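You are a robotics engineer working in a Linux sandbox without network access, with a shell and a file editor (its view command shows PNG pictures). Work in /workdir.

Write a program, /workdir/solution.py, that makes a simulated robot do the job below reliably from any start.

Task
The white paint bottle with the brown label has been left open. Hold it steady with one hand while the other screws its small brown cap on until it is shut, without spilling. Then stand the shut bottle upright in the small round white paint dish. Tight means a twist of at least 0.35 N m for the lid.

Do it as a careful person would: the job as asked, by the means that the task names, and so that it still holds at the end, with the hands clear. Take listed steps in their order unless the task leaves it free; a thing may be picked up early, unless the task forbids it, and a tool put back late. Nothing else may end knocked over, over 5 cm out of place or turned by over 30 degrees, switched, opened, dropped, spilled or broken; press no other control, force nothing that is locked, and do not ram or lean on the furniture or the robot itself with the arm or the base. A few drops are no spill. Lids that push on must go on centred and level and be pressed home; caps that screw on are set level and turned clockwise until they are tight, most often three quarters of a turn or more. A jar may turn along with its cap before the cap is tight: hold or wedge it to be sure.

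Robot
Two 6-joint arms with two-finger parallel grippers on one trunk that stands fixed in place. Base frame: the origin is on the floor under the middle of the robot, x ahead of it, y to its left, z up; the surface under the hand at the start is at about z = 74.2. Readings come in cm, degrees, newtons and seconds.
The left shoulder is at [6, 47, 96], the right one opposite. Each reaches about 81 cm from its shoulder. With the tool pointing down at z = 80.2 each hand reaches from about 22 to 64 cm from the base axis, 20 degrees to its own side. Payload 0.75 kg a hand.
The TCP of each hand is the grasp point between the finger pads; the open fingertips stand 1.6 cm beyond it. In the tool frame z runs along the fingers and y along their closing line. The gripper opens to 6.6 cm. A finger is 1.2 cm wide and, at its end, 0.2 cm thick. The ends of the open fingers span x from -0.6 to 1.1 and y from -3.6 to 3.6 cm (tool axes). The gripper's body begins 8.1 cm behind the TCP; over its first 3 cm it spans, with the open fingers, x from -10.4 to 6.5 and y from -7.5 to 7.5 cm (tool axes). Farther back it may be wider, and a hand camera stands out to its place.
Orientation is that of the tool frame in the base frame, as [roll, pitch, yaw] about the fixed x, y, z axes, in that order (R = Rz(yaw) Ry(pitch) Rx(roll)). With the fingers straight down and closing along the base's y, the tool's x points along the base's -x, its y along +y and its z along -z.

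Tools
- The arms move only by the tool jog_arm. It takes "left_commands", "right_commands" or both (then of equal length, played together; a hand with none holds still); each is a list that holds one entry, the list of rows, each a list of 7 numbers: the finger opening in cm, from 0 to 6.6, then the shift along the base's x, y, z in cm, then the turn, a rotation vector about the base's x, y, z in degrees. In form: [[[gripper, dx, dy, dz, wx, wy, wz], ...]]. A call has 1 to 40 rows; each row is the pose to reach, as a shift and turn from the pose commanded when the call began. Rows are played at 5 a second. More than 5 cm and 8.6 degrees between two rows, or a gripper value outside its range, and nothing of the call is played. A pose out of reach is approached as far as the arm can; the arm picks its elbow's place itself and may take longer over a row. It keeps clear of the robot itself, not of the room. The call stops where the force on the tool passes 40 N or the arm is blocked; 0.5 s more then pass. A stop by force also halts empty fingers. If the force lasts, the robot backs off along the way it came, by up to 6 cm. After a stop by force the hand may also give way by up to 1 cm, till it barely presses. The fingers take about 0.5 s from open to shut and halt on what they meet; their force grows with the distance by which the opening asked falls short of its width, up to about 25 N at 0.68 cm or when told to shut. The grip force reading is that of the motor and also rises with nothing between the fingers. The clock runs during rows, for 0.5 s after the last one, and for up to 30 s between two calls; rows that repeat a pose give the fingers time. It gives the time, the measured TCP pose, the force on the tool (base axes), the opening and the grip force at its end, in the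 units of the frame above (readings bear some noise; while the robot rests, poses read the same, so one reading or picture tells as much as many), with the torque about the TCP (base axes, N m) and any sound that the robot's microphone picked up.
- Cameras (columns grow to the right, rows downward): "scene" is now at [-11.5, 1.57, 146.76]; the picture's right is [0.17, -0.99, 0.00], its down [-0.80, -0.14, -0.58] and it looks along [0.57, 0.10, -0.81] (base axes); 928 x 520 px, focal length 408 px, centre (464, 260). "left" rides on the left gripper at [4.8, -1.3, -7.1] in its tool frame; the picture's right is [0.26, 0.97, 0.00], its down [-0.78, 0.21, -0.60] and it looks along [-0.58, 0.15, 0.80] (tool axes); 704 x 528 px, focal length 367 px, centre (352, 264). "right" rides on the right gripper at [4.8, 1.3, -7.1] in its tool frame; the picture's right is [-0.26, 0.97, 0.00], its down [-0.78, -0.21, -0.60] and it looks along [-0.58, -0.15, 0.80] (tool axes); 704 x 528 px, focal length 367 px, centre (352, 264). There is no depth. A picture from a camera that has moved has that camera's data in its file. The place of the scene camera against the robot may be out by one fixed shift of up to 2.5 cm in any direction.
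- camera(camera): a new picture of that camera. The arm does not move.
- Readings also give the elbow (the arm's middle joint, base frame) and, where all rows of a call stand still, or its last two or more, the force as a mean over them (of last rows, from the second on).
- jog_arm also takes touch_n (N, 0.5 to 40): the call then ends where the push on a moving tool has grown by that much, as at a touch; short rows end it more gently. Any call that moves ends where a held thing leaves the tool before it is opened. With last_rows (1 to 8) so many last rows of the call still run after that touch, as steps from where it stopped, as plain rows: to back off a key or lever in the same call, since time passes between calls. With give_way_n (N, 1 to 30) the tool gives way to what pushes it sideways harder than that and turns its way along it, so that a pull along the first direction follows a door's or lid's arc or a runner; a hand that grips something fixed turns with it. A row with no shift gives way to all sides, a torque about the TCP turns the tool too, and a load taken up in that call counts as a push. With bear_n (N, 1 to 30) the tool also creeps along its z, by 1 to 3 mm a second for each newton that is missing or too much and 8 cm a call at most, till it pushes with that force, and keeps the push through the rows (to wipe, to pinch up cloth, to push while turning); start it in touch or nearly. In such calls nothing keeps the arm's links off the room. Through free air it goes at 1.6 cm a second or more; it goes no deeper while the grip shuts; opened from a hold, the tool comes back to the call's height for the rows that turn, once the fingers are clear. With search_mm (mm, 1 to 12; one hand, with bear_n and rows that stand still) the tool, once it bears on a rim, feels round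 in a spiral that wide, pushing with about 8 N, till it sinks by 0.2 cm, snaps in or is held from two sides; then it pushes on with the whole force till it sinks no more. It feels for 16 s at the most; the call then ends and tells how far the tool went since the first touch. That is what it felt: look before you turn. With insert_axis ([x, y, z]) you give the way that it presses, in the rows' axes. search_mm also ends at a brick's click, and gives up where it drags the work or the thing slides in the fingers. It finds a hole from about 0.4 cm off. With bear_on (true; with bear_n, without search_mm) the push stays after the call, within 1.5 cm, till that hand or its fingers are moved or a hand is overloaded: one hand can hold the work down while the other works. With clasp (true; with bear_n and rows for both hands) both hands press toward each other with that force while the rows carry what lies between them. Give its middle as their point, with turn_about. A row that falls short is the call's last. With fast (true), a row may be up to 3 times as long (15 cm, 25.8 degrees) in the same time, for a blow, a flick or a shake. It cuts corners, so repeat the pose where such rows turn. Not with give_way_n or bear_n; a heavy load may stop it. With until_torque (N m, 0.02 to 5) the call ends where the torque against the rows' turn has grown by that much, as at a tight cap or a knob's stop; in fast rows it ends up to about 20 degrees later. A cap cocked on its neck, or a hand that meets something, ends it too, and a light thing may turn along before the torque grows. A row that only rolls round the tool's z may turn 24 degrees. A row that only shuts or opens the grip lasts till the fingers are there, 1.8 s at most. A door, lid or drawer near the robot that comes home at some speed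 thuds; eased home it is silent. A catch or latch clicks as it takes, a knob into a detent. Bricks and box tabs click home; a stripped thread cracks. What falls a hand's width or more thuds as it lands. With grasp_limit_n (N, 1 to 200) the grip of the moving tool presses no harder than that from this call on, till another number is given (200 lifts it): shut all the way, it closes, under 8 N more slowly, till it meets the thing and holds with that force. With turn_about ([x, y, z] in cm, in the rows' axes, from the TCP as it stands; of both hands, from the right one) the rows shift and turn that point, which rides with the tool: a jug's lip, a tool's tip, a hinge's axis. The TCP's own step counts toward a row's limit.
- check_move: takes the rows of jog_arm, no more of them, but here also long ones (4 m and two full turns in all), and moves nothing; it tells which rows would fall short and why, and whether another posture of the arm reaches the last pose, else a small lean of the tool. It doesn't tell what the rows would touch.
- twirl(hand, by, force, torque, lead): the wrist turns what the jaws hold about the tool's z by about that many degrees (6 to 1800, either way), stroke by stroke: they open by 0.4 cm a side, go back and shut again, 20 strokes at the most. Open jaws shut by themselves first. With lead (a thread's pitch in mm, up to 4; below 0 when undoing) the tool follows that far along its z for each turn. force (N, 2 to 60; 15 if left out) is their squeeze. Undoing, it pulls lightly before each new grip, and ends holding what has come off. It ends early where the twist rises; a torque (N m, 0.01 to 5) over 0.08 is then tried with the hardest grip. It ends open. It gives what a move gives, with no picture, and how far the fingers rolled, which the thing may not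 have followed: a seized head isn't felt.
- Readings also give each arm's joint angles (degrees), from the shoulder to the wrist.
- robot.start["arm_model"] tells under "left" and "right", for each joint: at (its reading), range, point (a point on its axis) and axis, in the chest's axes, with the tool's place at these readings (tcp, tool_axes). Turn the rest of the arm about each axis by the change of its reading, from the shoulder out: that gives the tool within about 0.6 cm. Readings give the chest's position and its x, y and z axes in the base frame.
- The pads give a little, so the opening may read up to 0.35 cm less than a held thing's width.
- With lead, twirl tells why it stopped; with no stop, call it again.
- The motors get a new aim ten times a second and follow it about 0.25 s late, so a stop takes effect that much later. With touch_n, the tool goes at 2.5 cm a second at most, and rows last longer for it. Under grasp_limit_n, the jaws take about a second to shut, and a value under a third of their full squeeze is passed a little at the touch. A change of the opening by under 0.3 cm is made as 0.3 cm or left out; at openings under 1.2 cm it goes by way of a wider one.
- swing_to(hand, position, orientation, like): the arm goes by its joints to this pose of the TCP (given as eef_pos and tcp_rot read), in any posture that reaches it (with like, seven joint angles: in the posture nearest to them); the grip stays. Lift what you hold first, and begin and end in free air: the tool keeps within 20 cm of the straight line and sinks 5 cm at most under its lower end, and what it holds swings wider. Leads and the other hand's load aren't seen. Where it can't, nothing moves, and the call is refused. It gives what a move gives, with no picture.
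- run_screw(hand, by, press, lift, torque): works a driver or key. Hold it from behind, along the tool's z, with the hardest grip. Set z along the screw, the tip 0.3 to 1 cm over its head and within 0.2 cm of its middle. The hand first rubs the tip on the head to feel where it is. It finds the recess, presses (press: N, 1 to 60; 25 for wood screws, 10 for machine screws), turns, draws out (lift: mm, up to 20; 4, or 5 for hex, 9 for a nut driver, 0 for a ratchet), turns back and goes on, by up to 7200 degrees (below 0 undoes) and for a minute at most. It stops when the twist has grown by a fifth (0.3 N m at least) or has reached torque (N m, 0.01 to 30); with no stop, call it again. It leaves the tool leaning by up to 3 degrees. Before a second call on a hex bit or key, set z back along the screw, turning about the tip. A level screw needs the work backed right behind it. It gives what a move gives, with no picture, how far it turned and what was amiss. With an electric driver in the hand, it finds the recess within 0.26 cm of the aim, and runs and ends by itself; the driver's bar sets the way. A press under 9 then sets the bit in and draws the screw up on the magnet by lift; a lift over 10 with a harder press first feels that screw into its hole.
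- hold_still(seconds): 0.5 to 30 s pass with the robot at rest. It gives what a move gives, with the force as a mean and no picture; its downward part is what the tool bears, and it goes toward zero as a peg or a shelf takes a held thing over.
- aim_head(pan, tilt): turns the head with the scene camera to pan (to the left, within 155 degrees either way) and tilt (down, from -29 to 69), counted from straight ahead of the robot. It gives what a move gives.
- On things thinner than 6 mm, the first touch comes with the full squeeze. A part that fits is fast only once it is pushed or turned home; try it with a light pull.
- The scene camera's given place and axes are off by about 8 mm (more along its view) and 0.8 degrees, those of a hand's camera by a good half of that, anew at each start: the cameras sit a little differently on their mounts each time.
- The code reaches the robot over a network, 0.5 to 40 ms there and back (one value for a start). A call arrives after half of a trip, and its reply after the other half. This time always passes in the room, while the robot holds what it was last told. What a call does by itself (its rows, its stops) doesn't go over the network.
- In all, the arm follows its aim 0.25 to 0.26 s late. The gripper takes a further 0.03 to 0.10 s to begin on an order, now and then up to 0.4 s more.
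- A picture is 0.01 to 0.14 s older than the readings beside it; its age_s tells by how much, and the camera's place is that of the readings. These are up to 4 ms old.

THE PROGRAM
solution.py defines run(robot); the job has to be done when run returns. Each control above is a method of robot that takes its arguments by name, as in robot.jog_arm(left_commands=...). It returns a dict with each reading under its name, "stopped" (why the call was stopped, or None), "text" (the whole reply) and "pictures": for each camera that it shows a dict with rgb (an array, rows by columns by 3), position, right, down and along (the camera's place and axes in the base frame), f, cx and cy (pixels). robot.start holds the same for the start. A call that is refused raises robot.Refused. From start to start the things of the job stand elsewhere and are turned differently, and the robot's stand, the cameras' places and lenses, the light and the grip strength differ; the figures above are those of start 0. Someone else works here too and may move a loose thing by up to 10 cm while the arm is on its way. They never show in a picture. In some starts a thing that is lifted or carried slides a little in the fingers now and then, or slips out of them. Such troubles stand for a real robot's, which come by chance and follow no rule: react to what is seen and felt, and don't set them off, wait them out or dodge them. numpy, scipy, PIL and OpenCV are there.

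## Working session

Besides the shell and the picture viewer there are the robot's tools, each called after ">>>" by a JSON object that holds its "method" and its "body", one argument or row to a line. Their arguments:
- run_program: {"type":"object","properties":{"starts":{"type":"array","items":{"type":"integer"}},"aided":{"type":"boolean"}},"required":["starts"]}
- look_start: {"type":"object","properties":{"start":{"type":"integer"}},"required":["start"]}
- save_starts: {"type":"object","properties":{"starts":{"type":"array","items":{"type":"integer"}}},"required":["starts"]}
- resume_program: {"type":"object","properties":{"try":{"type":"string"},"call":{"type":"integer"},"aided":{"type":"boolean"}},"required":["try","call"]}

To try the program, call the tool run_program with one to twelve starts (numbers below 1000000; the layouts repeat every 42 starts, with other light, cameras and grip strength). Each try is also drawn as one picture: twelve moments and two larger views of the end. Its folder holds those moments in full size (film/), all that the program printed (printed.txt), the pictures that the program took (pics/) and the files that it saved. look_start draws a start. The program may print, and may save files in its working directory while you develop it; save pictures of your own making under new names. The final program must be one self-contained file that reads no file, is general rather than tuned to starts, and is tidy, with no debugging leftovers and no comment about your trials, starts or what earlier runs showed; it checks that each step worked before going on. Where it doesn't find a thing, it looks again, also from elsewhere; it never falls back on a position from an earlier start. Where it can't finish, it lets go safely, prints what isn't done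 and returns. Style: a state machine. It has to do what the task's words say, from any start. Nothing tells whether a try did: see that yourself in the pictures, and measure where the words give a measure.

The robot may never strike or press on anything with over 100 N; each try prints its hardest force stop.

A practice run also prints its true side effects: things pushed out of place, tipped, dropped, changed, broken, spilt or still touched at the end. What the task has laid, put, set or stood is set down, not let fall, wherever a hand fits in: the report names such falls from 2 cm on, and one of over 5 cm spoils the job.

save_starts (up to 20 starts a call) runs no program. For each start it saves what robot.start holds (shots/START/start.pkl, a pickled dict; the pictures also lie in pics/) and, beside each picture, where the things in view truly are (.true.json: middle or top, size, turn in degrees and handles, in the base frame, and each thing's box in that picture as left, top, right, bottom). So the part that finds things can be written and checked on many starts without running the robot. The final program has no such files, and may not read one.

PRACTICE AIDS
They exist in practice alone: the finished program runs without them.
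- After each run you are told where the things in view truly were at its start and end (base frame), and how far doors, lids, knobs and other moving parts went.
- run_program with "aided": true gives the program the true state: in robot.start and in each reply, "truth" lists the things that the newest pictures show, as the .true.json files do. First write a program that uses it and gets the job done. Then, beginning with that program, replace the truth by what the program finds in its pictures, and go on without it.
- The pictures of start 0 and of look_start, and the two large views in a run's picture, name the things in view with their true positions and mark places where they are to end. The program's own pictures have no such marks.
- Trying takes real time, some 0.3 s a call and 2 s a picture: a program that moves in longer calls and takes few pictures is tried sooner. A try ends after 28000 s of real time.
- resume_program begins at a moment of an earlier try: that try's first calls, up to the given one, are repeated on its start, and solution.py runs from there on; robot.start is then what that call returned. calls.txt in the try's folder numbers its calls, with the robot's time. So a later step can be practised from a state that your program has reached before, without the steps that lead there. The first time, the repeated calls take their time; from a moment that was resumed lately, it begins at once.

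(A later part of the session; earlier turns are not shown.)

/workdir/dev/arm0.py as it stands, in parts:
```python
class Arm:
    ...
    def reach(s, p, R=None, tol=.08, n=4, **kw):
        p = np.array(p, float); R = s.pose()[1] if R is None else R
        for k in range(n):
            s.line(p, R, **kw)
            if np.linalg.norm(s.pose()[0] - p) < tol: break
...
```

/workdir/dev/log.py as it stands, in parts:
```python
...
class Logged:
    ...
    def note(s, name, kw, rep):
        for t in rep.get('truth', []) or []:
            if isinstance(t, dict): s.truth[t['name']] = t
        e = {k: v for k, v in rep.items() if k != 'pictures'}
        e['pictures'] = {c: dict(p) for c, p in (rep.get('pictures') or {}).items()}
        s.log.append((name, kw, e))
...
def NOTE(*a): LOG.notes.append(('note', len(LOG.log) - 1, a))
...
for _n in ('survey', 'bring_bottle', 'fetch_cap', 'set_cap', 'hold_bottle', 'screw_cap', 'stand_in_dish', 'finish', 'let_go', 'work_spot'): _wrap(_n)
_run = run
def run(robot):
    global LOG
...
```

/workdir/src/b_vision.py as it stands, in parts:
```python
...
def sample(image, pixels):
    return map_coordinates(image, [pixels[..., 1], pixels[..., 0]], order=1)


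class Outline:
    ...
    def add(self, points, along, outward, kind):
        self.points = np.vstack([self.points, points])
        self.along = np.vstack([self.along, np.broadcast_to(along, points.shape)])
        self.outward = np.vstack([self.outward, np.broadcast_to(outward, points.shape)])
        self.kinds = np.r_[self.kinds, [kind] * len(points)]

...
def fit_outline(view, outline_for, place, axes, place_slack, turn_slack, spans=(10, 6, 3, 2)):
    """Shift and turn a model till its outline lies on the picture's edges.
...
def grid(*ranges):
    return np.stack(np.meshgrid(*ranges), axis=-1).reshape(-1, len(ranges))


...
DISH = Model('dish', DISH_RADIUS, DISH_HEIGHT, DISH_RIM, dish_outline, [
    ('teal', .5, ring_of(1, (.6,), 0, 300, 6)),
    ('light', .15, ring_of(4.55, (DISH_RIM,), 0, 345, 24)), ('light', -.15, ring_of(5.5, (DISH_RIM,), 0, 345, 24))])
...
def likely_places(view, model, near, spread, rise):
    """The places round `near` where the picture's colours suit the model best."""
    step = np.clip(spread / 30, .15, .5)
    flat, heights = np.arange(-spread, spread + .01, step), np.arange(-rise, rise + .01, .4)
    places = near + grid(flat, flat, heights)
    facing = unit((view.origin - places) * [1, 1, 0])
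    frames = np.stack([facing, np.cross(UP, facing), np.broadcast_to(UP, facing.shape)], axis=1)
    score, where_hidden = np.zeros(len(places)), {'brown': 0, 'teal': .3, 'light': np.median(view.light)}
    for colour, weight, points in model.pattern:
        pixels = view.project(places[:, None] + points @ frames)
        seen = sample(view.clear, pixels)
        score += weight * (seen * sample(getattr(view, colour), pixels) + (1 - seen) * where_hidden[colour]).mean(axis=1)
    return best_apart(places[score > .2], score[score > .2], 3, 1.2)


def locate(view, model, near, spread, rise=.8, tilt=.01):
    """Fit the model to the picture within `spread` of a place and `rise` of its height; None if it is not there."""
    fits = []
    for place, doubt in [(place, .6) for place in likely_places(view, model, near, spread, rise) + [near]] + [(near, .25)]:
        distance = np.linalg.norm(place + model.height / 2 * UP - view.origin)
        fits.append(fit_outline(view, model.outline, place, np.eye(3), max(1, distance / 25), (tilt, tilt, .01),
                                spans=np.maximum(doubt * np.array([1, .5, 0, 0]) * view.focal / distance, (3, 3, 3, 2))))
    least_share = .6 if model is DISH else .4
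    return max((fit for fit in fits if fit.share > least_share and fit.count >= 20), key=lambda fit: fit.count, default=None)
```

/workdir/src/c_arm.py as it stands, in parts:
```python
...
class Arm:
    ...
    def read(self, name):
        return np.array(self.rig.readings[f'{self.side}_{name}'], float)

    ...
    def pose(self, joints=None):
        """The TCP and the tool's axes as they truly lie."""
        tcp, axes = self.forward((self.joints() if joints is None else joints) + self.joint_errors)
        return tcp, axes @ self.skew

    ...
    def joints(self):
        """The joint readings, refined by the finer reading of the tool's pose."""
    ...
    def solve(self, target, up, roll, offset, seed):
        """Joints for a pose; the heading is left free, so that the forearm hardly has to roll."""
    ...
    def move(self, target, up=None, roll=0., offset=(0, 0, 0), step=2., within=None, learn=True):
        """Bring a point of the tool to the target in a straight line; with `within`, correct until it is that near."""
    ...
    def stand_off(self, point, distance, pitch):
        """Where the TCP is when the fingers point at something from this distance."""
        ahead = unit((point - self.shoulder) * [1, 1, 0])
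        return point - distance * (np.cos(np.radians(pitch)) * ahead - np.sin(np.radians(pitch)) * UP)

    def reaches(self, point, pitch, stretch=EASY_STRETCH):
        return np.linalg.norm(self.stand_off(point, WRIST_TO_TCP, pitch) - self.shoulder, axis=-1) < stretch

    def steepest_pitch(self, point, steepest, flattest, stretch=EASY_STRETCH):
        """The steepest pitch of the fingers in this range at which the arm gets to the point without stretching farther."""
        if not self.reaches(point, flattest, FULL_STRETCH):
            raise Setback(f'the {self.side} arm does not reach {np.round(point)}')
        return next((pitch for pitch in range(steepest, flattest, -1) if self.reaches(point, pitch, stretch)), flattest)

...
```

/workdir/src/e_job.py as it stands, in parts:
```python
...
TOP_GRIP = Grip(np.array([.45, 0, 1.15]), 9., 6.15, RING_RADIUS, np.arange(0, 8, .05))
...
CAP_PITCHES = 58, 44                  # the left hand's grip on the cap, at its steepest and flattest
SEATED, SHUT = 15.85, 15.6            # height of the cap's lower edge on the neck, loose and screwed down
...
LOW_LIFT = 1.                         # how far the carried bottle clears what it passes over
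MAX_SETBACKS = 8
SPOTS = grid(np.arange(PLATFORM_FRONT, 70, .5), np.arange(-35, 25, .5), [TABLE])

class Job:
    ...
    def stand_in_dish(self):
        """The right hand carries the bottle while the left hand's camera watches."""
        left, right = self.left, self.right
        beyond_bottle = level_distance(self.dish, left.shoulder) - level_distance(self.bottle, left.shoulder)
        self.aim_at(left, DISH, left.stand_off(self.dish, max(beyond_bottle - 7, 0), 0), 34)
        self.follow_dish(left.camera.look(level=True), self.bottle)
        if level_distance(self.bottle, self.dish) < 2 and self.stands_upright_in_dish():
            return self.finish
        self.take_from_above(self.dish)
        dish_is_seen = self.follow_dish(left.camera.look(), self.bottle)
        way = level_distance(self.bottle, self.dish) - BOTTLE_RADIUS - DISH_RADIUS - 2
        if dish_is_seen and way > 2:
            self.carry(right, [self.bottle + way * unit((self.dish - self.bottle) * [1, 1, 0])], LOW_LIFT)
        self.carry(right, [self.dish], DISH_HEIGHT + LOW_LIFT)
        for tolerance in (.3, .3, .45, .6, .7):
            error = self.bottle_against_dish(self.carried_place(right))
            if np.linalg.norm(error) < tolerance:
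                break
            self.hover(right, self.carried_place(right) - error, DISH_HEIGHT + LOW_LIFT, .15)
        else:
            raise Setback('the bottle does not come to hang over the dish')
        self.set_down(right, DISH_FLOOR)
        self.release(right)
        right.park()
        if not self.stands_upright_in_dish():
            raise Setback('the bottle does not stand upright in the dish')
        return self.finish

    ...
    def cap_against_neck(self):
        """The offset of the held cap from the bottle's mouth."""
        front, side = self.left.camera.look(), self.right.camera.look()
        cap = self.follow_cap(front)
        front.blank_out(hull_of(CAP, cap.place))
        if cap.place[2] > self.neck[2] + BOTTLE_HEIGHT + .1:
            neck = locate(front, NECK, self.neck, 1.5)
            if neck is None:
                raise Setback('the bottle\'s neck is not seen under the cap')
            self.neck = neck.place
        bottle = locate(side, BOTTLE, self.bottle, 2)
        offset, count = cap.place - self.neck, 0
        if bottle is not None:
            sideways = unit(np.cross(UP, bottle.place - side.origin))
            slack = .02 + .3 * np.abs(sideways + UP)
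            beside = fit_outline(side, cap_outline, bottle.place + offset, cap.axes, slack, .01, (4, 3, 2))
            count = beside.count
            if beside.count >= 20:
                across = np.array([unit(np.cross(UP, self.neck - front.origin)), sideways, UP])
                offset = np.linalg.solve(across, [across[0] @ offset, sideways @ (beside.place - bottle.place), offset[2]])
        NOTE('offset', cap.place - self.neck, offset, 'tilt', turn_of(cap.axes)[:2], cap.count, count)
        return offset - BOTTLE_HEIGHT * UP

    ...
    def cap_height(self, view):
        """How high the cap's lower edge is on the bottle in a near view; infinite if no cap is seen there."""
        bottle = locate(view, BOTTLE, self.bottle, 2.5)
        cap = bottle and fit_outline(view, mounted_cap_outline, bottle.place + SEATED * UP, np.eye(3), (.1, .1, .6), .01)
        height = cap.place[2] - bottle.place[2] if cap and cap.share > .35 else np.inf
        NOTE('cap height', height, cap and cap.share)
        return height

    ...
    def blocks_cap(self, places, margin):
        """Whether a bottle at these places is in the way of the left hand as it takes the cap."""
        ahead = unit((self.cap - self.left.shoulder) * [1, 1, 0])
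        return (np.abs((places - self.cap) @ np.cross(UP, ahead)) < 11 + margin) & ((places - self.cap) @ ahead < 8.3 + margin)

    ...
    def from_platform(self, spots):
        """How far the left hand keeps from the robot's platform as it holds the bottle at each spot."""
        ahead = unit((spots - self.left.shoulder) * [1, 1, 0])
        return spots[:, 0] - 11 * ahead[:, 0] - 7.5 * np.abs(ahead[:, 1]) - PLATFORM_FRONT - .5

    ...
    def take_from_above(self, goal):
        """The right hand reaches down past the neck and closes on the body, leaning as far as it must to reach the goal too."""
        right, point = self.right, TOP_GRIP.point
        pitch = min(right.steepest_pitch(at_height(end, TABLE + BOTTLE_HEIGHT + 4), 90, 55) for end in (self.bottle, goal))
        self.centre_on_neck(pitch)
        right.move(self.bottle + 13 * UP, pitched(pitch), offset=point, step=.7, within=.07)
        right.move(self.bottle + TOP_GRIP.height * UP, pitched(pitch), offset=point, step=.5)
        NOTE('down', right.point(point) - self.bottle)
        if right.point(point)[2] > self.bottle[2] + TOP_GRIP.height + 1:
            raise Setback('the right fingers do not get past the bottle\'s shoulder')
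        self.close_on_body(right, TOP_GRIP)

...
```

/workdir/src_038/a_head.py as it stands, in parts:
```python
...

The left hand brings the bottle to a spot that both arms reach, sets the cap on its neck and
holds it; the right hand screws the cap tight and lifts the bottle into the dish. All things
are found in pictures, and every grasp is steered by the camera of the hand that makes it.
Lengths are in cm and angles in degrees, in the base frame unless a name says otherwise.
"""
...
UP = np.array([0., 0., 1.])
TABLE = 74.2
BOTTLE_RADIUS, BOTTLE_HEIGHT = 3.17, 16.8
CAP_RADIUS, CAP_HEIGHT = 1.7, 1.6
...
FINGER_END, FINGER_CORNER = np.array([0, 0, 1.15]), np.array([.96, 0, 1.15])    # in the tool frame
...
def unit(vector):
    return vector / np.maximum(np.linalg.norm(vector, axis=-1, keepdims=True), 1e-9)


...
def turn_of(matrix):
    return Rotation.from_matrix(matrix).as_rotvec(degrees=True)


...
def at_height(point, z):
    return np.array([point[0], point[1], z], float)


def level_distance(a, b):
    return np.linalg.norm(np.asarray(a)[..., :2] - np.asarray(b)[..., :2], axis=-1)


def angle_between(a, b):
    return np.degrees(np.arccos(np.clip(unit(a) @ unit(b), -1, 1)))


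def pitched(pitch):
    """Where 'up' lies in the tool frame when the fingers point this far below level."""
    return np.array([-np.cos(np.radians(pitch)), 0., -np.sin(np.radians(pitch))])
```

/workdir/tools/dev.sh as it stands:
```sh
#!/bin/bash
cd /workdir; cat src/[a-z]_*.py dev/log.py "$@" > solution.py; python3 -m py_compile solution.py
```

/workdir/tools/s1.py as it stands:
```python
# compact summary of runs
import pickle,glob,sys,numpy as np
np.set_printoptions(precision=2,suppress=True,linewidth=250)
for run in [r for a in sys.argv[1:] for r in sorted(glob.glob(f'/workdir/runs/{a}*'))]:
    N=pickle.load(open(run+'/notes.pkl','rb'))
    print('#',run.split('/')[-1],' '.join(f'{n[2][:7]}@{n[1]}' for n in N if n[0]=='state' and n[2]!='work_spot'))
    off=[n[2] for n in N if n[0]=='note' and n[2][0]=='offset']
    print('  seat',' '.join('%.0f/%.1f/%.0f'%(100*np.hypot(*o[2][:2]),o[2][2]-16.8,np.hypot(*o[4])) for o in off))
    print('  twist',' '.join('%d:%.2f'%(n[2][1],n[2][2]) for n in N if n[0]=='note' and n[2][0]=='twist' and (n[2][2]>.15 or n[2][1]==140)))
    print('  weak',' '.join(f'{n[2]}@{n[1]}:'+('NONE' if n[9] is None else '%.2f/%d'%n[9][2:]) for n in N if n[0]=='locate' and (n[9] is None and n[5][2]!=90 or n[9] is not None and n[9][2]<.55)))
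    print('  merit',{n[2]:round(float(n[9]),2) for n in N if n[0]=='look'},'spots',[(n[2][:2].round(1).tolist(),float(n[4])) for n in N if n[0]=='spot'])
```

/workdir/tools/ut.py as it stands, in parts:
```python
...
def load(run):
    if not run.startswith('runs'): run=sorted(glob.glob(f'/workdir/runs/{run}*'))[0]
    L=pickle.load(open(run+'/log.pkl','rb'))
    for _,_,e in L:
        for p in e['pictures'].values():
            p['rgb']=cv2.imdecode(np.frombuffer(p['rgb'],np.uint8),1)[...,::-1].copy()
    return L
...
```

```bash
cd /workdir && python3 - <<'EOF'
import re
def sub(path, old, new):
    s = open(path).read()
    assert s.count(old) == 1, (path, old, s.count(old))
    open(path, 'w').write(s.replace(old, new))
H,V,A,D,E=['src/'+n for n in ('a_head.py','b_vision.py','c_arm.py','d_rig.py','e_job.py')]
s=open(E).read(); s=re.sub(r'^ *NOTE\(.*\n','',s,flags=re.M); open(E,'w').write(s)
sub(E,'''        offset, count = cap.place - self.neck, 0
''','''        offset = cap.place - self.neck
''')
sub(E,'''            count = beside.count
''','')
sub(E,'''        cap = bottle and fit_outline(view, mounted_cap_outline, bottle.place + SEATED * UP, np.eye(3), (.1, .1, .6), .01)
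        height = cap.place[2] - bottle.place[2] if cap and cap.share > .35 else np.inf
        return height
''','''        cap = bottle and fit_outline(view, crown_outline, bottle.place + SEATED * UP, np.eye(3), (.1, .1, .6), .01)
        return cap.place[2] - bottle.place[2] if cap and cap.share > .2 else np.inf
''')
sub(H,'''The left hand brings the bottle to a spot that both arms reach, sets the cap on its neck and
holds it; the right hand screws the cap tight and lifts the bottle into the dish. All things
are found in pictures, and every grasp is steered by the camera of the hand that makes it.
''','''One hand brings the bottle to a spot that both arms reach. The left hand sets the cap on the neck
and then holds the bottle while the right one screws the cap tight. The right hand takes the shut
bottle by its body, from above, and stands it in the dish. All things are found in pictures, and
every grasp is steered by the camera of the hand that makes it. When a step fails, the hands put
down what they hold and the job goes on from a new survey of the table.

''')
sub(E,'MAX_SETBACKS = 8','MAX_SETBACKS = 10')
EOF
awk 'length>120 {print FILENAME":"FNR":"$0}' src/*.py
```

```text
src/b_vision.py:261:                     near + 5 * near_edge + [.15, 0, 0], [2.8, side * gap / 2, -4.5], [2.8, side * (gap / 2 + 2.5), -4.5]])
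src/b_vision.py:303:        score += weight * (seen * sample(getattr(view, colour), pixels) + (1 - seen) * where_hidden[colour]).mean(axis=1)
src/b_vision.py:310:    for place, doubt in [(place, .6) for place in likely_places(view, model, near, spread, rise) + [near]] + [(near, .25)]:
src/b_vision.py:313:                                spans=np.maximum(doubt * np.array([1, .5, 0, 0]) * view.focal / distance, (3, 3, 3, 2))))
src/b_vision.py:315:    return max((fit for fit in fits if fit.share > least_share and fit.count >= 20), key=lambda fit: fit.count, default=None)
src/c_arm.py:11:    # Through sag and friction a joint rests off its command: by the first row after rising, by the second after falling.
src/c_arm.py:78:            return np.r_[tcp + axes @ offset - target, 30 * (axes.T @ UP - up), .015 * joints[3], .005 * (joints[5] - roll)]
src/c_arm.py:201:        """The steepest pitch of the fingers in this range at which the arm gets to the point without stretching farther."""
src/d_rig.py:96:        for axis, profile in enumerate((np.ma.median(light[among[1]], axis=0), np.ma.median(light[:, among[0]], axis=1))):
src/e_job.py:24:        self.bottle = self.cap = self.dish = np.array([48, 0, TABLE])    # the search begins in the middle of the arms' reach
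src/e_job.py:29:        self.mark = self.slide = 0.   # the height of its brown edge against the hand then, and how far it has slid since
src/e_job.py:61:            self.rig.scene_shift, view.origin, self.bottle = self.rig.scene_shift + shift, view.origin + shift, self.bottle + shift
src/e_job.py:99:        pitch = min(left.steepest_pitch(self.cap + 1.6 * UP, *CAP_PITCHES), left.steepest_pitch(above_neck, *CAP_PITCHES, 54))
src/e_job.py:118:        left.move(left.stand_off(at_height(self.bottle, TABLE + BOTTLE_HEIGHT + 2.5), 1.5, 0), offset=self.held.place, step=1.5, within=.3)
src/e_job.py:142:            drift = gap * (cap[2] - left.shoulder[2]) / level_distance(cap, left.shoulder) * unit((cap - left.shoulder) * [1, 1, 0])
src/e_job.py:164:        """Turn the cap clockwise, stroke by stroke, until the wrist feels it tight, and see that it has gone down the neck."""
src/e_job.py:294:                offset = np.linalg.solve(across, [across[0] @ offset, sideways @ (beside.place - bottle.place), offset[2]])
src/e_job.py:306:                equations += list((dish.count / 55) ** 2 * np.column_stack([np.eye(2), -sight[:2] / sight[2], offset[:2]]))
src/e_job.py:347:        return (np.abs((places - self.cap) @ np.cross(UP, ahead)) < 11 + margin) & ((places - self.cap) @ ahead < 8.3 + margin)
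src/e_job.py:373:        is_reached = arm.reaches(SPOTS + arm.hold.tcp - self.bottle + LOW_LIFT * UP, np.degrees(np.arcsin(-arm.hold.up[2])))
src/e_job.py:384:        margins = np.array([55.5 - from_right, from_right - 36, 71.5 - from_left, from_left - 50, self.from_platform(spots),
src/e_job.py:429:            right.move(place + (model.height + clearance) * UP, pitched(pitch), offset=FINGER_END, step=.7, within=within)
src/e_job.py:432:            right.move(place + (model.height + clearance) * UP, pitched(pitch), offset=FINGER_END, step=.7, within=within)
src/e_job.py:436:        """The right hand reaches down past the neck and closes on the body, leaning as far as it must to reach the goal too."""
src/e_job.py:438:        pitch = min(right.steepest_pitch(at_height(end, TABLE + BOTTLE_HEIGHT + 4), 90, 55) for end in (self.bottle, goal))
```

```bash
cd /workdir && python3 - <<'EOF'
import re
def sub(path, old, new, n=1):
    s = open(path).read()
    assert s.count(old) == n, (path, old, s.count(old))
    open(path, 'w').write(s.replace(old, new))
H,V,A,D,E=['src/'+n for n in ('a_head.py','b_vision.py','c_arm.py','d_rig.py','e_job.py')]
sub(H,'''def angle_between(a, b):''','''def heading(start, end):
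    """The level direction from one point to another."""
    return unit((end - start) * [1, 1, 0])


def angle_between(a, b):''')
sub(V,"unit((view.origin - places) * [1, 1, 0])","heading(places, view.origin)")
sub(A,"unit((point - self.shoulder) * [1, 1, 0])","heading(self.shoulder, point)")
sub(E,"unit((cap - left.shoulder) * [1, 1, 0])","heading(left.shoulder, cap)")
sub(E,"unit((self.dish - self.bottle) * [1, 1, 0])","heading(self.bottle, self.dish)")
sub(E,"unit((self.cap - self.left.shoulder) * [1, 1, 0])","heading(self.left.shoulder, self.cap)")
sub(E,"unit((spots - self.left.shoulder) * [1, 1, 0])","heading(self.left.shoulder, spots)")
sub(V,'''                     near + 5 * near_edge + [.15, 0, 0], [2.8, side * gap / 2, -4.5], [2.8, side * (gap / 2 + 2.5), -4.5]])''',
'''                     near + 5 * near_edge + [.15, 0, 0], [2.8, side * gap / 2, -4.5],
                     [2.8, side * (gap / 2 + 2.5), -4.5]])''')
sub(V,'''        score += weight * (seen * sample(getattr(view, colour), pixels) + (1 - seen) * where_hidden[colour]).mean(axis=1)
''','''        values = seen * sample(getattr(view, colour), pixels) + (1 - seen) * where_hidden[colour]
        score += weight * values.mean(axis=1)
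''')
sub(V,'''    fits = []
    for place, doubt in [(place, .6) for place in likely_places(view, model, near, spread, rise) + [near]] + [(near, .25)]:
        distance = np.linalg.norm(place + model.height / 2 * UP - view.origin)
        fits.append(fit_outline(view, model.outline, place, np.eye(3), max(1, distance / 25), (tilt, tilt, .01),
                                spans=np.maximum(doubt * np.array([1, .5, 0, 0]) * view.focal / distance, (3, 3, 3, 2))))
    least_share = .6 if model is DISH else .4
    return max((fit for fit in fits if fit.share > least_share and fit.count >= 20), key=lambda fit: fit.count, default=None)
''','''    guesses = [(place, .6) for place in likely_places(view, model, near, spread, rise)] + [(near, .6), (near, .25)]
    least_share, fits = .6 if model is DISH else .4, []
    for place, doubt in guesses:
        distance = np.linalg.norm(place + model.height / 2 * UP - view.origin)
        spans = np.maximum(doubt * np.array([1, .5, 0, 0]) * view.focal / distance, (3, 3, 3, 2))
        fit = fit_outline(view, model.outline, place, np.eye(3), max(1, distance / 25), (tilt, tilt, .01), spans)
        if fit.share > least_share and fit.count >= 20:
            fits.append(fit)
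    return max(fits, key=lambda fit: fit.count, default=None)
''')
sub(A,"    # Through sag and friction a joint rests off its command: by the first row after rising, by the second after falling.",
      "    # Through sag and friction a joint rests off its command: by the first row after a rise, the second after a fall.")
sub(A,'''            return np.r_[tcp + axes @ offset - target, 30 * (axes.T @ UP - up), .015 * joints[3], .005 * (joints[5] - roll)]''',
'''            return np.r_[tcp + axes @ offset - target, 30 * (axes.T @ UP - up),
                         .015 * joints[3], .005 * (joints[5] - roll)]''')
sub(A,'''"""The steepest pitch of the fingers in this range at which the arm gets to the point without stretching farther."""''',
      '''"""The steepest pitch of the fingers in this range at which the arm gets to the point within this stretch."""''')
sub(D,'''        for axis, profile in enumerate((np.ma.median(light[among[1]], axis=0), np.ma.median(light[:, among[0]], axis=1))):
''','''        profiles = np.ma.median(light[among[1]], axis=0), np.ma.median(light[:, among[0]], axis=1)
        for axis, profile in enumerate(profiles):
''')
sub(E,'''        self.bottle = self.cap = self.dish = np.array([48, 0, TABLE])    # the search begins in the middle of the arms' reach
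''','''        self.bottle = self.cap = self.dish = MIDDLE_OF_REACH    # where the search for each begins
''')
sub(E,'''SPOTS = grid(''','''MIDDLE_OF_REACH = np.array([48, 0, TABLE])
SPOTS = grid(''')
sub(E,"# the height of its brown edge against the hand then, and how far it has slid since","# the height of its brown edge against the hand then, and its slide since")
sub(E,'''            self.rig.scene_shift, view.origin, self.bottle = self.rig.scene_shift + shift, view.origin + shift, self.bottle + shift
''','''            self.rig.scene_shift += shift
            view.origin, self.bottle = view.origin + shift, self.bottle + shift
''')
sub(E,'''        pitch = min(left.steepest_pitch(self.cap + 1.6 * UP, *CAP_PITCHES), left.steepest_pitch(above_neck, *CAP_PITCHES, 54))
''','''        pitch = min(left.steepest_pitch(self.cap + CAP_HEIGHT * UP, *CAP_PITCHES),
                    left.steepest_pitch(above_neck, *CAP_PITCHES, stretch=54))
''')
sub(E,'''        left.move(left.stand_off(at_height(self.bottle, TABLE + BOTTLE_HEIGHT + 2.5), 1.5, 0), offset=self.held.place, step=1.5, within=.3)
''','''        above_neck = at_height(self.bottle, TABLE + BOTTLE_HEIGHT + 2.5)
        left.move(left.stand_off(above_neck, 1.5, 0), offset=self.held.place, step=1.5, within=.3)
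''')
sub(E,'''            drift = gap * (cap[2] - left.shoulder[2]) / level_distance(cap, left.shoulder) * heading(left.shoulder, cap)
            shift = gap * UP - error - drift
''','''            slant = (cap[2] - left.shoulder[2]) / level_distance(cap, left.shoulder)    # of the shoulder's arc down
            shift = gap * (UP - slant * heading(left.shoulder, cap)) - error
''')
sub(E,'''"""Turn the cap clockwise, stroke by stroke, until the wrist feels it tight, and see that it has gone down the neck."""''',
      '''"""Turn the cap clockwise, stroke by stroke, until it feels tight, and see that it has gone down the neck."""''')
sub(E,'''                offset = np.linalg.solve(across, [across[0] @ offset, sideways @ (beside.place - bottle.place), offset[2]])
''','''                seen = across[0] @ offset, sideways @ (beside.place - bottle.place), offset[2]
                offset = np.linalg.solve(across, seen)
''')
sub(E,'''                equations += list((dish.count / 55) ** 2 * np.column_stack([np.eye(2), -sight[:2] / sight[2], offset[:2]]))
''','''                weight = (dish.count / 55) ** 2
                equations += list(weight * np.column_stack([np.eye(2), -sight[:2] / sight[2], offset[:2]]))
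''')
sub(E,'''        ahead = heading(self.left.shoulder, self.cap)
        return (np.abs((places - self.cap) @ np.cross(UP, ahead)) < 11 + margin) & ((places - self.cap) @ ahead < 8.3 + margin)
''','''        ahead, offsets = heading(self.left.shoulder, self.cap), places - self.cap
        return (np.abs(offsets @ np.cross(UP, ahead)) < 11 + margin) & (offsets @ ahead < 8.3 + margin)
''')
sub(E,'''        is_reached = arm.reaches(SPOTS + arm.hold.tcp - self.bottle + LOW_LIFT * UP, np.degrees(np.arcsin(-arm.hold.up[2])))
''','''        pitch = np.degrees(np.arcsin(-arm.hold.up[2]))
        is_reached = arm.reaches(SPOTS + arm.hold.tcp - self.bottle + LOW_LIFT * UP, pitch)
''')
sub(E,'''        margins = np.array([55.5 - from_right, from_right - 36, 71.5 - from_left, from_left - 50, self.from_platform(spots),
''','''        margins = np.array([55.5 - from_right, from_right - 36, 71.5 - from_left, from_left - 50,
                            self.from_platform(spots),
''')
sub(E,'''            right.move(place + (model.height + clearance) * UP, pitched(pitch), offset=FINGER_END, step=.7, within=within)
            place = self.see''','''            above = (model.height + clearance) * UP
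            right.move(place + above, pitched(pitch), offset=FINGER_END, step=.7, within=within)
            place = self.see''')
sub(E,'''            right.move(place + (model.height + clearance) * UP, pitched(pitch), offset=FINGER_END, step=.7, within=within)
''','''            right.move(place + above, pitched(pitch), offset=FINGER_END, step=.7, within=within)
''')
sub(E,'''"""The right hand reaches down past the neck and closes on the body, leaning as far as it must to reach the goal too."""''',
      '''"""The right hand reaches down past the neck and closes on the body, leaning so as to reach the goal too."""''')
sub(E,'''        right, point = self.right, TOP_GRIP.point
        pitch = min(right.steepest_pitch(at_height(end, TABLE + BOTTLE_HEIGHT + 4), 90, 55) for end in (self.bottle, goal))
''','''        right, point, highest = self.right, TOP_GRIP.point, TABLE + BOTTLE_HEIGHT + 4
        pitch = min(right.steepest_pitch(at_height(end, highest), 90, 55) for end in (self.bottle, goal))
''')
# dev notes by wrapping
s=open('dev/log.py').read()
s=s.replace("_run = run\n",'''def _after(cls, name, note):
    f = getattr(cls, name)
    def g(self, *a, **k):
        r = f(self, *a, **k); note(self, r, *a); return r
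    g.__name__ = name; setattr(cls, name, g)
_after(Job, 'cap_against_neck', lambda j, r: NOTE('offset', r + BOTTLE_HEIGHT * UP, r + BOTTLE_HEIGHT * UP, 'tilt', turn_of(j.left.pose()[1] @ j.held.axes)[:2], j.held.count, 0))
_after(Job, 'bottle_against_dish', lambda j, r, near: NOTE('dish solved', r))
_after(Job, 'cap_height', lambda j, r, v: NOTE('cap height', r, None))
_after(Job, 'hover', lambda j, r, *a: NOTE('slide', j.mark, j.slide))
_after(Arm, 'roll_by', lambda a, r, angle: angle in (6, 20) and NOTE('twist', round(a.joints()[5] * a.roll_axis[2]), abs(a.read('torque')[2]), a.rig.left.read('torque')))
_run = run
''')
open('dev/log.py','w').write(s)
EOF
awk 'length>120 {print FILENAME":"FNR":"$0}' src/*.py; grep -n NOTE src/*.py; sed -i 's/(n\[2\]\[2\]>.15 or n\[2\]\[1\]==140)/n[2][2]>.15/' tools/s1.py; tools/dev.sh && echo ok
python3 - <<'EOF'
# unused names / undefined names check
import ast,builtins,re
s=''.join(open('/workdir/src/'+f).read() for f in ('a_head.py','b_vision.py','c_arm.py','d_rig.py','e_job.py'))
t=ast.parse(s)
defs=set()
for n in ast.walk(t):
    if isinstance(n,(ast.FunctionDef,ast.ClassDef)): defs.add(n.name)
for n in t.body:
    if isinstance(n,ast.Assign):
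        for x in ast.walk(n):
            if isinstance(x,ast.Name) and isinstance(x.ctx,ast.Store): defs.add(x.id)
print('unused',[d for d in defs if len(re.findall(r'\b'+d+r'\b',s))<2])
stores={n.id for n in ast.walk(t) if isinstance(n,ast.Name) and isinstance(n.ctx,ast.Store)}|{a.arg for n in ast.walk(t) if isinstance(n,ast.arguments) for a in n.args+([n.vararg] if n.vararg else [])+([n.kwarg] if n.kwarg else [])}
print('undefined',{n.id for n in ast.walk(t) if isinstance(n,ast.Name) and isinstance(n.ctx,ast.Load)}-stores-defs-set(dir(builtins)))
print('heading as local', 'heading' in stores)
EOF
```

```text
ok
unused []
undefined {'Rotation', 'setback', 'namedtuple', 'refusal', 'np', 'cv2', 'least_squares', 'suppress', 'map_coordinates'}
heading as local False
```

>>> {"method": "run_program", "body": {
  "starts": [227,228,229,230,231,232,233,234,235,236,237,238]
}}

```text
start 227: the program ran to its end; ended at 354 s after 216 calls; force stops 0; side effects: none; picture: runs/040_start227/film.png
truly, at the start (base frame, cm): sepia wash bottle middle [44.0, 8.3, 82.6], turned 146.0 degrees; paint dish middle [35.4, -7.8, 75.4], turned 5.0 degrees; flatbed scanner scan button middle [36.9, -29.8, 83.5], slid to -0.0 (shut 0.0, open 0.2); lid middle [50.9, 5.7, 75.0], turned -45.0 degrees; scanner lid middle [64.3, -31.7, 85.0], turned to -0.0 degrees (shut 0.0, open 80.0)
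truly, at the end (base frame, cm): sepia wash bottle middle [35.3, -7.5, 83.0], turned 141.0 degrees; paint dish middle [35.4, -7.8, 75.4], turned 5.0 degrees; flatbed scanner scan button middle [36.9, -29.8, 83.5], slid to -0.0 (shut 0.0, open 0.2); lid middle [35.3, -7.5, 91.0], turned 45.0 degrees; scanner lid middle [64.3, -31.7, 85.0], turned to -0.0 degrees (shut 0.0, open 80.0)
truly, parts that move: flatbed scanner scan button slides from 0 (shut) to 2 (open) mm: -0 at the start, -0 to -0 on the way, -0 at the end; scanner lid turns from 0 (shut) to 80 (open) degrees: -0 at the start, -0 to -0 on the way, -0 at the end

start 228: the program ran to its end; ended at 258 s after 149 calls; force stops 0; side effects: none; picture: runs/040_start228/film.png
truly, at the start (base frame, cm): sepia wash bottle middle [34.9, 0.2, 82.6], turned 175.0 degrees; paint dish middle [32.7, -18.5, 75.4], turned 54.0 degrees; flatbed scanner scan button middle [40.4, -26.3, 83.5], slid to -0.0 (shut 0.0, open 0.2); lid middle [54.4, 9.2, 75.0], turned -45.0 degrees; scanner lid middle [67.8, -28.2, 85.0], turned to -0.0 degrees (shut 0.0, open 80.0)
truly, at the end (base frame, cm): sepia wash bottle middle [33.2, -18.4, 83.0], turned 164.0 degrees; paint dish middle [32.7, -18.5, 75.4], turned 54.0 degrees; lid middle [33.2, -18.4, 91.0], turned 23.0 degrees; flatbed scanner scan button middle [40.4, -26.3, 83.5], slid to -0.0 (shut 0.0, open 0.2)
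truly, parts that move: flatbed scanner scan button slides from 0 (shut) to 2 (open) mm: -0 at the start, -0 to -0 on the way, -0 at the end; scanner lid turns from 0 (shut) to 80 (open) degrees: -0 at the start, -0 to -0 on the way, -0 at the end

start 229: the program ran to its end; ended at 343 s after 202 calls; force stops 0; side effects: none; picture: runs/040_start229/film.png
truly, at the start (base frame, cm): sepia wash bottle middle [64.4, 11.8, 82.6], turned -131.0 degrees; paint dish middle [46.8, -11.2, 75.4], turned -105.0 degrees; flatbed scanner scan button middle [44.0, -29.8, 83.5], slid to -0.0 (shut 0.0, open 0.2); lid middle [58.0, 5.7, 75.0], turned -45.0 degrees
truly, at the end (base frame, cm): sepia wash bottle middle [46.8, -11.0, 83.0], turned -170.0 degrees; paint dish middle [46.8, -11.2, 75.4], turned -106.0 degrees; flatbed scanner scan button middle [44.0, -29.8, 83.5], slid to -0.0 (shut 0.0, open 0.2); lid middle [46.8, -11.0, 91.0], turned 7.0 degrees
truly, parts that move: flatbed scanner scan button slides from 0 (shut) to 2 (open) mm: -0 at the start, -0 to -0 on the way, -0 at the end; printer paper drawer slides from 0 (shut) to 306 (open) mm: 0 at the start, 0 to 0 on the way, 0 at the end; scanner lid turns from 0 (shut) to 80 (open) degrees: -0 at the start, -0 to -0 on the way, -0 at the end

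start 230: the program ran to its end; ended at 292 s after 163 calls; force stops 0; side effects: none; picture: runs/040_start230/film.png
truly, at the start (base frame, cm): sepia wash bottle middle [34.2, -20.7, 82.6], turned -112.0 degrees; paint dish middle [24.4, -11.8, 75.4], turned 3.0 degrees; flatbed scanner scan button middle [40.4, -26.3, 83.5], slid to -0.0 (shut 0.0, open 0.2); scanner lid middle [67.8, -28.2, 85.0], turned to -0.0 degrees (shut 0.0, open 80.0); lid middle [54.4, 9.2, 75.0], turned -45.0 degrees
truly, at the end (base frame, cm): sepia wash bottle middle [24.5, -11.6, 83.0], turned -93.0 degrees; paint dish middle [24.4, -11.8, 75.4], turned 2.0 degrees; lid middle [24.5, -11.6, 91.0], turned 41.0 degrees; flatbed scanner scan button middle [40.4, -26.3, 83.5], slid to -0.0 (shut 0.0, open 0.2)
truly, parts that move: flatbed scanner scan button slides from 0 (shut) to 2 (open) mm: -0 at the start, -0 to -0 on the way, -0 at the end; scanner lid turns from 0 (shut) to 80 (open) degrees: -0 at the start, -0 to -0 on the way, -0 at the end

start 231: the program ran to its end; ended at 332 s after 186 calls; force stops 0; side effects: none; picture: runs/040_start231/film.png
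truly, at the start (base frame, cm): sepia wash bottle middle [54.9, -2.0, 82.6], turned -146.0 degrees; paint dish middle [40.0, -6.2, 75.4], turned 125.0 degrees; flatbed scanner scan button middle [36.9, -29.8, 83.5], slid to -0.0 (shut 0.0, open 0.2); lid middle [50.9, 5.7, 75.0], turned -45.0 degrees; scanner lid middle [64.3, -31.7, 85.0], turned to -0.0 degrees (shut 0.0, open 80.0)
truly, at the end (base frame, cm): sepia wash bottle middle [39.8, -6.0, 83.0], turned -168.0 degrees; paint dish middle [40.0, -6.2, 75.4], turned 125.0 degrees; flatbed scanner scan button middle [36.9, -29.8, 83.5], slid to -0.0 (shut 0.0, open 0.2); lid middle [39.8, -6.0, 91.0], turned -30.0 degrees; scanner lid middle [64.3, -31.7, 85.0], turned to -0.0 degrees (shut 0.0, open 80.0)
truly, parts that move: flatbed scanner scan button slides from 0 (shut) to 2 (open) mm: -0 at the start, -0 to -0 on the way, -0 at the end; scanner lid turns from 0 (shut) to 80 (open) degrees: -0 at the start, -0 to -0 on the way, -0 at the end

start 232: the program ran to its end; ended at 310 s after 174 calls; force stops 0; side effects: none; picture: runs/040_start232/film.png
truly, at the start (base frame, cm): sepia wash bottle middle [45.4, 1.1, 82.6], turned 23.0 degrees; paint dish middle [26.9, -15.8, 75.4], turned 129.0 degrees; flatbed scanner scan button middle [44.0, -22.8, 83.5], slid to -0.0 (shut 0.0, open 0.2); scanner lid middle [71.3, -24.7, 85.0], turned to -0.0 degrees (shut 0.0, open 80.0); lid middle [58.0, 12.7, 75.0], turned -45.0 degrees
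truly, at the end (base frame, cm): sepia wash bottle middle [26.9, -15.8, 83.0], turned 14.0 degrees; paint dish middle [26.9, -15.8, 75.4], turned 129.0 degrees; lid middle [26.9, -15.8, 91.0], turned 35.0 degrees; flatbed scanner scan button middle [44.0, -22.8, 83.5], slid to -0.0 (shut 0.0, open 0.2)
truly, parts that move: flatbed scanner scan button slides from 0 (shut) to 2 (open) mm: -0 at the start, -0 to -0 on the way, -0 at the end; scanner lid turns from 0 (shut) to 80 (open) degrees: -0 at the start, -0 to -0 on the way, -0 at the end

start 233: the program ran to its end; ended at 308 s after 170 calls; force stops 0; side effects: none; picture: runs/040_start233/film.png
truly, at the start (base frame, cm): sepia wash bottle middle [61.0, 3.9, 82.6], turned 114.0 degrees; paint dish middle [39.5, -3.2, 75.4], turned 7.0 degrees; flatbed scanner scan button middle [40.5, -26.3, 83.5], slid to -0.0 (shut 0.0, open 0.2); lid middle [54.4, 9.2, 75.0], turned -45.0 degrees; scanner lid middle [67.8, -28.2, 85.0], turned to -0.0 degrees (shut 0.0, open 80.0)
truly, at the end (base frame, cm): sepia wash bottle middle [39.5, -3.0, 83.0], turned 88.0 degrees; paint dish middle [39.5, -3.2, 75.4], turned 7.0 degrees; flatbed scanner scan button middle [40.5, -26.3, 83.5], slid to -0.0 (shut 0.0, open 0.2); lid middle [39.5, -3.0, 91.0], turned 31.0 degrees
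truly, parts that move: flatbed scanner scan button slides from 0 (shut) to 2 (open) mm: -0 at the start, -0 to -0 on the way, -0 at the end; scanner lid turns from 0 (shut) to 80 (open) degrees: -0 at the start, -0 to -0 on the way, -0 at the end; printer paper drawer slides from 0 (shut) to 306 (open) mm: 0 at the start, 0 to 0 on the way, 0 at the end

start 234: the program ran to its end; ended at 404 s after 239 calls; force stops 0; side effects: none; picture: runs/040_start234/film.png
truly, at the start (base frame, cm): sepia wash bottle middle [59.5, 2.8, 82.6], turned -39.0 degrees; paint dish middle [39.7, -6.0, 75.4], turned -116.0 degrees; flatbed scanner scan button middle [40.4, -26.3, 83.5], slid to -0.0 (shut 0.0, open 0.2); lid middle [54.4, 9.2, 75.0], turned -45.0 degrees; scanner lid middle [67.8, -28.2, 85.0], turned to -0.0 degrees (shut 0.0, open 80.0)
truly, at the end (base frame, cm): sepia wash bottle middle [39.5, -6.2, 83.0], turned -64.0 degrees; paint dish middle [39.7, -6.0, 75.4], turned -116.0 degrees; flatbed scanner scan button middle [40.4, -26.3, 83.5], slid to -0.0 (shut 0.0, open 0.2); lid middle [39.5, -6.2, 91.0], turned 23.0 degrees
truly, parts that move: flatbed scanner scan button slides from 0 (shut) to 2 (open) mm: -0 at the start, -0 to -0 on the way, -0 at the end; scanner lid turns from 0 (shut) to 80 (open) degrees: -0 at the start, -0 to -0 on the way, -0 at the end; printer paper drawer slides from 0 (shut) to 306 (open) mm: 0 at the start, 0 to 0 on the way, 0 at the end

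start 235: the program ran to its end; ended at 308 s after 176 calls; force stops 0; side effects: none; picture: runs/040_start235/film.png
truly, at the start (base frame, cm): sepia wash bottle middle [38.8, -17.9, 82.6], turned 10.0 degrees; paint dish middle [25.4, -24.5, 75.4], turned -33.0 degrees; flatbed scanner scan button middle [36.9, -29.8, 83.5], slid to -0.0 (shut 0.0, open 0.2); scanner lid middle [64.3, -31.7, 85.0], turned to -0.0 degrees (shut 0.0, open 80.0); lid middle [50.9, 5.7, 75.0], turned -45.0 degrees
truly, at the end (base frame, cm): sepia wash bottle middle [25.4, -24.4, 83.0], turned 18.0 degrees; paint dish middle [25.4, -24.5, 75.4], turned -33.0 degrees; lid middle [25.4, -24.4, 91.0], turned 26.0 degrees; flatbed scanner scan button middle [36.9, -29.8, 83.5], slid to -0.0 (shut 0.0, open 0.2); scanner lid middle [64.3, -31.7, 85.0], turned to -0.0 degrees (shut 0.0, open 80.0)
truly, parts that move: flatbed scanner scan button slides from 0 (shut) to 2 (open) mm: -0 at the start, -0 to -0 on the way, -0 at the end; scanner lid turns from 0 (shut) to 80 (open) degrees: -0 at the start, -0 to -0 on the way, -0 at the end

start 236: the program ran to its end; ended at 298 s after 167 calls; force stops 0; side effects: none; picture: runs/040_start236/film.png
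truly, at the start (base frame, cm): sepia wash bottle middle [59.0, 2.6, 82.6], turned 47.0 degrees; paint dish middle [36.1, -11.5, 75.4], turned 38.0 degrees; flatbed scanner scan button middle [36.9, -29.8, 83.5], slid to -0.0 (shut 0.0, open 0.2); lid middle [50.9, 5.7, 75.0], turned -45.0 degrees; scanner lid middle [64.3, -31.7, 85.0], turned to -0.0 degrees (shut 0.0, open 80.0)
truly, at the end (base frame, cm): sepia wash bottle middle [36.1, -11.2, 83.0], turned 16.0 degrees; paint dish middle [36.1, -11.5, 75.4], turned 38.0 degrees; flatbed scanner scan button middle [36.9, -29.8, 83.5], slid to -0.0 (shut 0.0, open 0.2); lid middle [36.1, -11.2, 91.0], turned 24.0 degrees; scanner lid middle [64.3, -31.7, 85.0], turned to -0.0 degrees (shut 0.0, open 80.0)
truly, parts that move: flatbed scanner scan button slides from 0 (shut) to 2 (open) mm: -0 at the start, -0 to -0 on the way, -0 at the end; scanner lid turns from 0 (shut) to 80 (open) degrees: -0 at the start, -0 to -0 on the way, -0 at the end; printer paper drawer slides from 0 (shut) to 306 (open) mm: 0 at the start, 0 to 0 on the way, 0 at the end

start 237: the program ran to its end; ended at 376 s after 206 calls; force stops 0; side effects: none; picture: runs/040_start237/film.png
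truly, at the start (base frame, cm): sepia wash bottle middle [54.0, -1.4, 82.6], turned -166.0 degrees; paint dish middle [38.0, -5.3, 75.4], turned -39.0 degrees; flatbed scanner scan button middle [44.0, -22.8, 83.5], slid to -0.0 (shut 0.0, open 0.2); lid middle [58.0, 12.7, 75.0], turned -45.0 degrees; scanner lid middle [71.3, -24.7, 85.0], turned to -0.0 degrees (shut 0.0, open 80.0)
truly, at the end (base frame, cm): sepia wash bottle middle [37.9, -5.1, 83.0], turned -174.0 degrees; paint dish middle [38.0, -5.3, 75.4], turned -39.0 degrees; flatbed scanner scan button middle [44.0, -22.8, 83.5], slid to -0.0 (shut 0.0, open 0.2); lid middle [37.9, -5.1, 91.0], turned 28.0 degrees
truly, parts that move: flatbed scanner scan button slides from 0 (shut) to 2 (open) mm: -0 at the start, -0 to -0 on the way, -0 at the end; scanner lid turns from 0 (shut) to 80 (open) degrees: -0 at the start, -0 to -0 on the way, -0 at the end
bring_bottle: the bottle slides in the fingers
stand_in_dish: the bottle slides in the fingers

start 238: the program ran to its end; ended at 317 s after 183 calls; force stops 0; side effects: none; picture: runs/040_start238/film.png
truly, at the start (base frame, cm): sepia wash bottle middle [44.7, -14.0, 82.6], turned -4.0 degrees; paint dish middle [34.6, -21.1, 75.4], turned 120.0 degrees; lid middle [50.9, 5.7, 75.0], turned -45.0 degrees; flatbed scanner scan button middle [36.9, -29.8, 83.5], slid to -0.0 (shut 0.0, open 0.2)
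truly, at the end (base frame, cm): sepia wash bottle middle [34.6, -21.0, 83.0], turned -4.0 degrees; paint dish middle [34.6, -21.1, 75.4], turned 120.0 degrees; lid middle [34.6, -21.0, 91.0], turned 29.0 degrees; flatbed scanner scan button middle [36.9, -29.8, 83.5], slid to -0.0 (shut 0.0, open 0.2); scanner lid middle [64.3, -31.7, 85.0], turned to -0.0 degrees (shut 0.0, open 80.0)
truly, parts that move: flatbed scanner scan button slides from 0 (shut) to 2 (open) mm: -0 at the start, -0 to -0 on the way, -0 at the end; scanner lid turns from 0 (shut) to 80 (open) degrees: -0 at the start, -0 to -0 on the way, -0 at the end
```

```bash
cd /workdir/tools && python3 s1.py 040; python3 - <<'EOF'
import pickle,glob,numpy as np
for r in sorted(glob.glob('/workdir/runs/040*')):
    N=pickle.load(open(r+'/notes.pkl','rb'))
    print(r[-8:],[round(float(n[2][1]),2) for n in N if n[0]=='note' and n[2][0]=='cap height'],[round(float(n[2][2]),1) for n in N if n[0]=='note' and n[2][0]=='slide'])
EOF
```

```text
# 040_start227 survey@0 bring_b@9 fetch_c@33 set_cap@43 hold_bo@122 screw_c@133 stand_i@171 finish@215
  seat 116/2.5/1 7/0.6/0 4/0.2/0 8/-0.2/1 2/0.6/0 8/0.3/1 13/0.4/0 4/0.4/0 8/-0.4/1 12/-0.8/2
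  twist 119:0.55 124:0.62 130:0.57 136:0.67
  weak cap@9:NONE
  merit {'left': 0.91, 'right': 0.94} spots [([45.0, -9.5], 1.0)]
# 040_start228 survey@0 bring_b@9 fetch_c@9 set_cap@19 hold_bo@48 screw_c@59 stand_i@103 finish@148
  seat 162/2.0/3 16/0.9/0 1/0.3/1 3/-0.4/1 9/-1.0/1
  twist 118:0.49 123:0.63
  weak cap@9:NONE dish@147:NONE
  merit {'left': 0.93, 'right': 0.96} spots [([35.1, 0.1], 1.0)]
# 040_start229 survey@0 bring_b@9 fetch_c@38 set_cap@48 hold_bo@105 screw_c@116 stand_i@158 finish@201
  seat 72/1.7/1 8/0.6/1 15/0.6/1 13/0.3/1 7/0.4/1 9/-0.3/1 16/-0.9/1
  twist 138:0.67
  weak cap@9:NONE
  merit {'left': 0.94, 'right': 0.91} spots [([37.0, -4.0], 2.6)]
# 040_start230 survey@0 bring_b@9 fetch_c@33 set_cap@42 hold_bo@77 screw_c@88 stand_i@127 finish@162
  seat 146/2.5/1 1/1.0/0 4/0.5/0 4/-0.4/1 15/-0.8/0
  twist 118:0.59 123:0.66
  weak cap@9:NONE bottle@149:0.55/35 bottle@153:0.52/33
  merit {'left': 0.97, 'right': 0.99} spots [([35.5, -7.5], 1.0)]
# 040_start231 survey@0 bring_b@9 fetch_c@34 set_cap@44 hold_bo@92 screw_c@103 stand_i@146 finish@185
  seat 134/2.2/1 7/0.9/1 8/0.5/0 5/0.3/0 5/0.4/0 3/-0.3/1 1/-0.8/2
  twist 38:0.62 43:0.76
  weak cap@9:NONE
  merit {'left': 0.93, 'right': 0.93} spots [([32.0, -15.5], 3.3)]
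# 040_start232 survey@0 bring_b@9 fetch_c@30 set_cap@41 hold_bo@78 screw_c@89 stand_i@126 finish@173
  seat 183/2.4/3 4/1.0/1 3/0.4/1 8/-0.3/1 9/-0.9/1
  twist 118:0.49 124:0.40 129:0.70
  weak cap@9:NONE bottle@158:0.55/35 bottle@164:0.53/34
  merit {'left': 0.96, 'right': 0.9} spots [([39.0, -5.5], 1.0)]
# 040_start233 survey@0 bring_b@9 fetch_c@39 set_cap@50 hold_bo@83 screw_c@94 stand_i@133 finish@169
  seat 175/2.4/1 9/1.0/1 1/0.5/0 5/-0.3/0 17/-0.8/0
  twist 118:0.51 123:0.69
  weak cap@9:NONE dish@169:NONE
  merit {'left': 0.92, 'right': 0.96} spots [([32.0, -13.5], 3.3)]
# 040_start234 survey@0 bring_b@9 fetch_c@38 set_cap@50 hold_bo@148 screw_c@159 stand_i@196 finish@238
  seat 199/2.9/1 17/1.2/1 13/0.5/0 23/0.2/1 11/0.4/0 9/0.5/0 3/0.2/1 2/-0.1/1 9/0.6/0 5/0.6/1 6/-0.2/0 6/0.2/0 12/-0.3/1 5/-0.8/1
  twist 118:0.44 123:0.67
  weak cap@9:NONE dish@238:NONE
  merit {'left': 0.92, 'right': 0.95} spots [([32.0, -14.5], 3.3)]
# 040_start235 survey@0 bring_b@9 fetch_c@34 set_cap@44 hold_bo@78 screw_c@89 stand_i@131 finish@175
  seat 99/2.6/0 2/1.0/0 10/0.4/0 2/0.4/0 8/-0.5/1 19/-0.9/0
  twist 118:0.51 124:0.66
  weak cap@9:NONE
  merit {'left': 0.94, 'right': 0.93} spots [([33.5, -8.5], 1.0)]
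# 040_start236 survey@0 bring_b@9 fetch_c@37 set_cap@47 hold_bo@78 screw_c@89 stand_i@129 finish@166
  seat 63/2.1/1 7/1.0/1 3/0.4/0 4/-0.5/1 7/-0.9/1
  twist 118:0.54 124:0.68
  weak cap@9:NONE
  merit {'left': 0.97, 'right': 0.92} spots [([32.5, -1.0], 2.6)]
# 040_start237 survey@0 bring_b@9 let_go@31 survey@37 bring_b@46 fetch_c@46 set_cap@55 hold_bo@88 screw_c@99 stand_i@136 let_go@152 survey@159 stand_i@168 finish@205
  seat 151/2.8/0 7/1.0/1 2/0.5/1 5/-0.3/0 23/-0.8/1
  twist 118:0.45 124:0.60 129:0.69
  weak cap@9:NONE cap@46:NONE bottle@82:0.51/41 bottle@191:0.55/35
  merit {'left': 0.91, 'right': 0.97} spots [([38.0, -15.0], 3.3), ([38.4, -15.0], 1.0)]
# 040_start238 survey@0 bring_b@9 fetch_c@36 set_cap@45 hold_bo@87 screw_c@98 stand_i@140 finish@182
  seat 32/2.3/1 4/1.0/0 6/0.5/0 4/-0.3/1 10/-0.9/1
  twist 118:0.51 124:0.64
  weak cap@9:NONE
  merit {'left': 0.92, 'right': 0.96} spots [([39.0, -5.5], 1.0)]
start227 [15.85, 15.58] [0.0, 0.1, 0.0, 0.0, 0.0, 0.1, 0.0, 0.0, 0.0]
start228 [15.86, 15.61] [0.0, 0.1, 0.0, 0.0, 0.0, 0.0]
start229 [15.88, 15.62] [0.0, 0.0, 0.1, 0.1, 0.0, 0.1, 0.1, 0.0, 0.0, 0.0, 0.0]
start230 [15.81, 15.58] [0.0, 0.0, 0.0, 0.0, 0.0, 0.1, 0.0]
start231 [15.84, 15.6] [0.0, 0.0, 0.0, 0.0, 0.0, 0.0, 0.0, 0.0, 0.0, 0.0, 0.0]
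start232 [15.83, 15.58] [0.0, 0.0, 0.0, 0.0, 0.8, 0.8, 0.8, 1.5, 1.4]
start233 [15.81, 15.6] [0.0, 0.0, 0.0, 0.1, 0.1, 0.0, 0.0, 0.0, 0.1, 0.0, 0.0]
start234 [15.87, 15.59] [0.0, 0.0, 0.0, 0.0, 0.0, 0.0, 0.0, 0.0, 0.1, 0.0, 0.0]
start235 [15.88, 15.6] [0.1, 0.1, 0.0, 0.0, 0.1, 0.0, 0.0, 0.0, 0.0, 0.0]
start236 [15.85, 15.6] [0.0, 0.0, 0.0, 0.0, 0.0, 0.0, 0.0, 0.0, 0.0, 0.0]
start237 [15.83, 15.58] [0.0, 0.1, 0.0, 0.0, 1.6, 2.4, 0.1, 0.1, 0.1, 0.1]
start238 [15.83, 15.59] [0.1, 0.1, 0.1, 0.0, 0.0, 0.0, 0.0, 0.0, 0.0]
```

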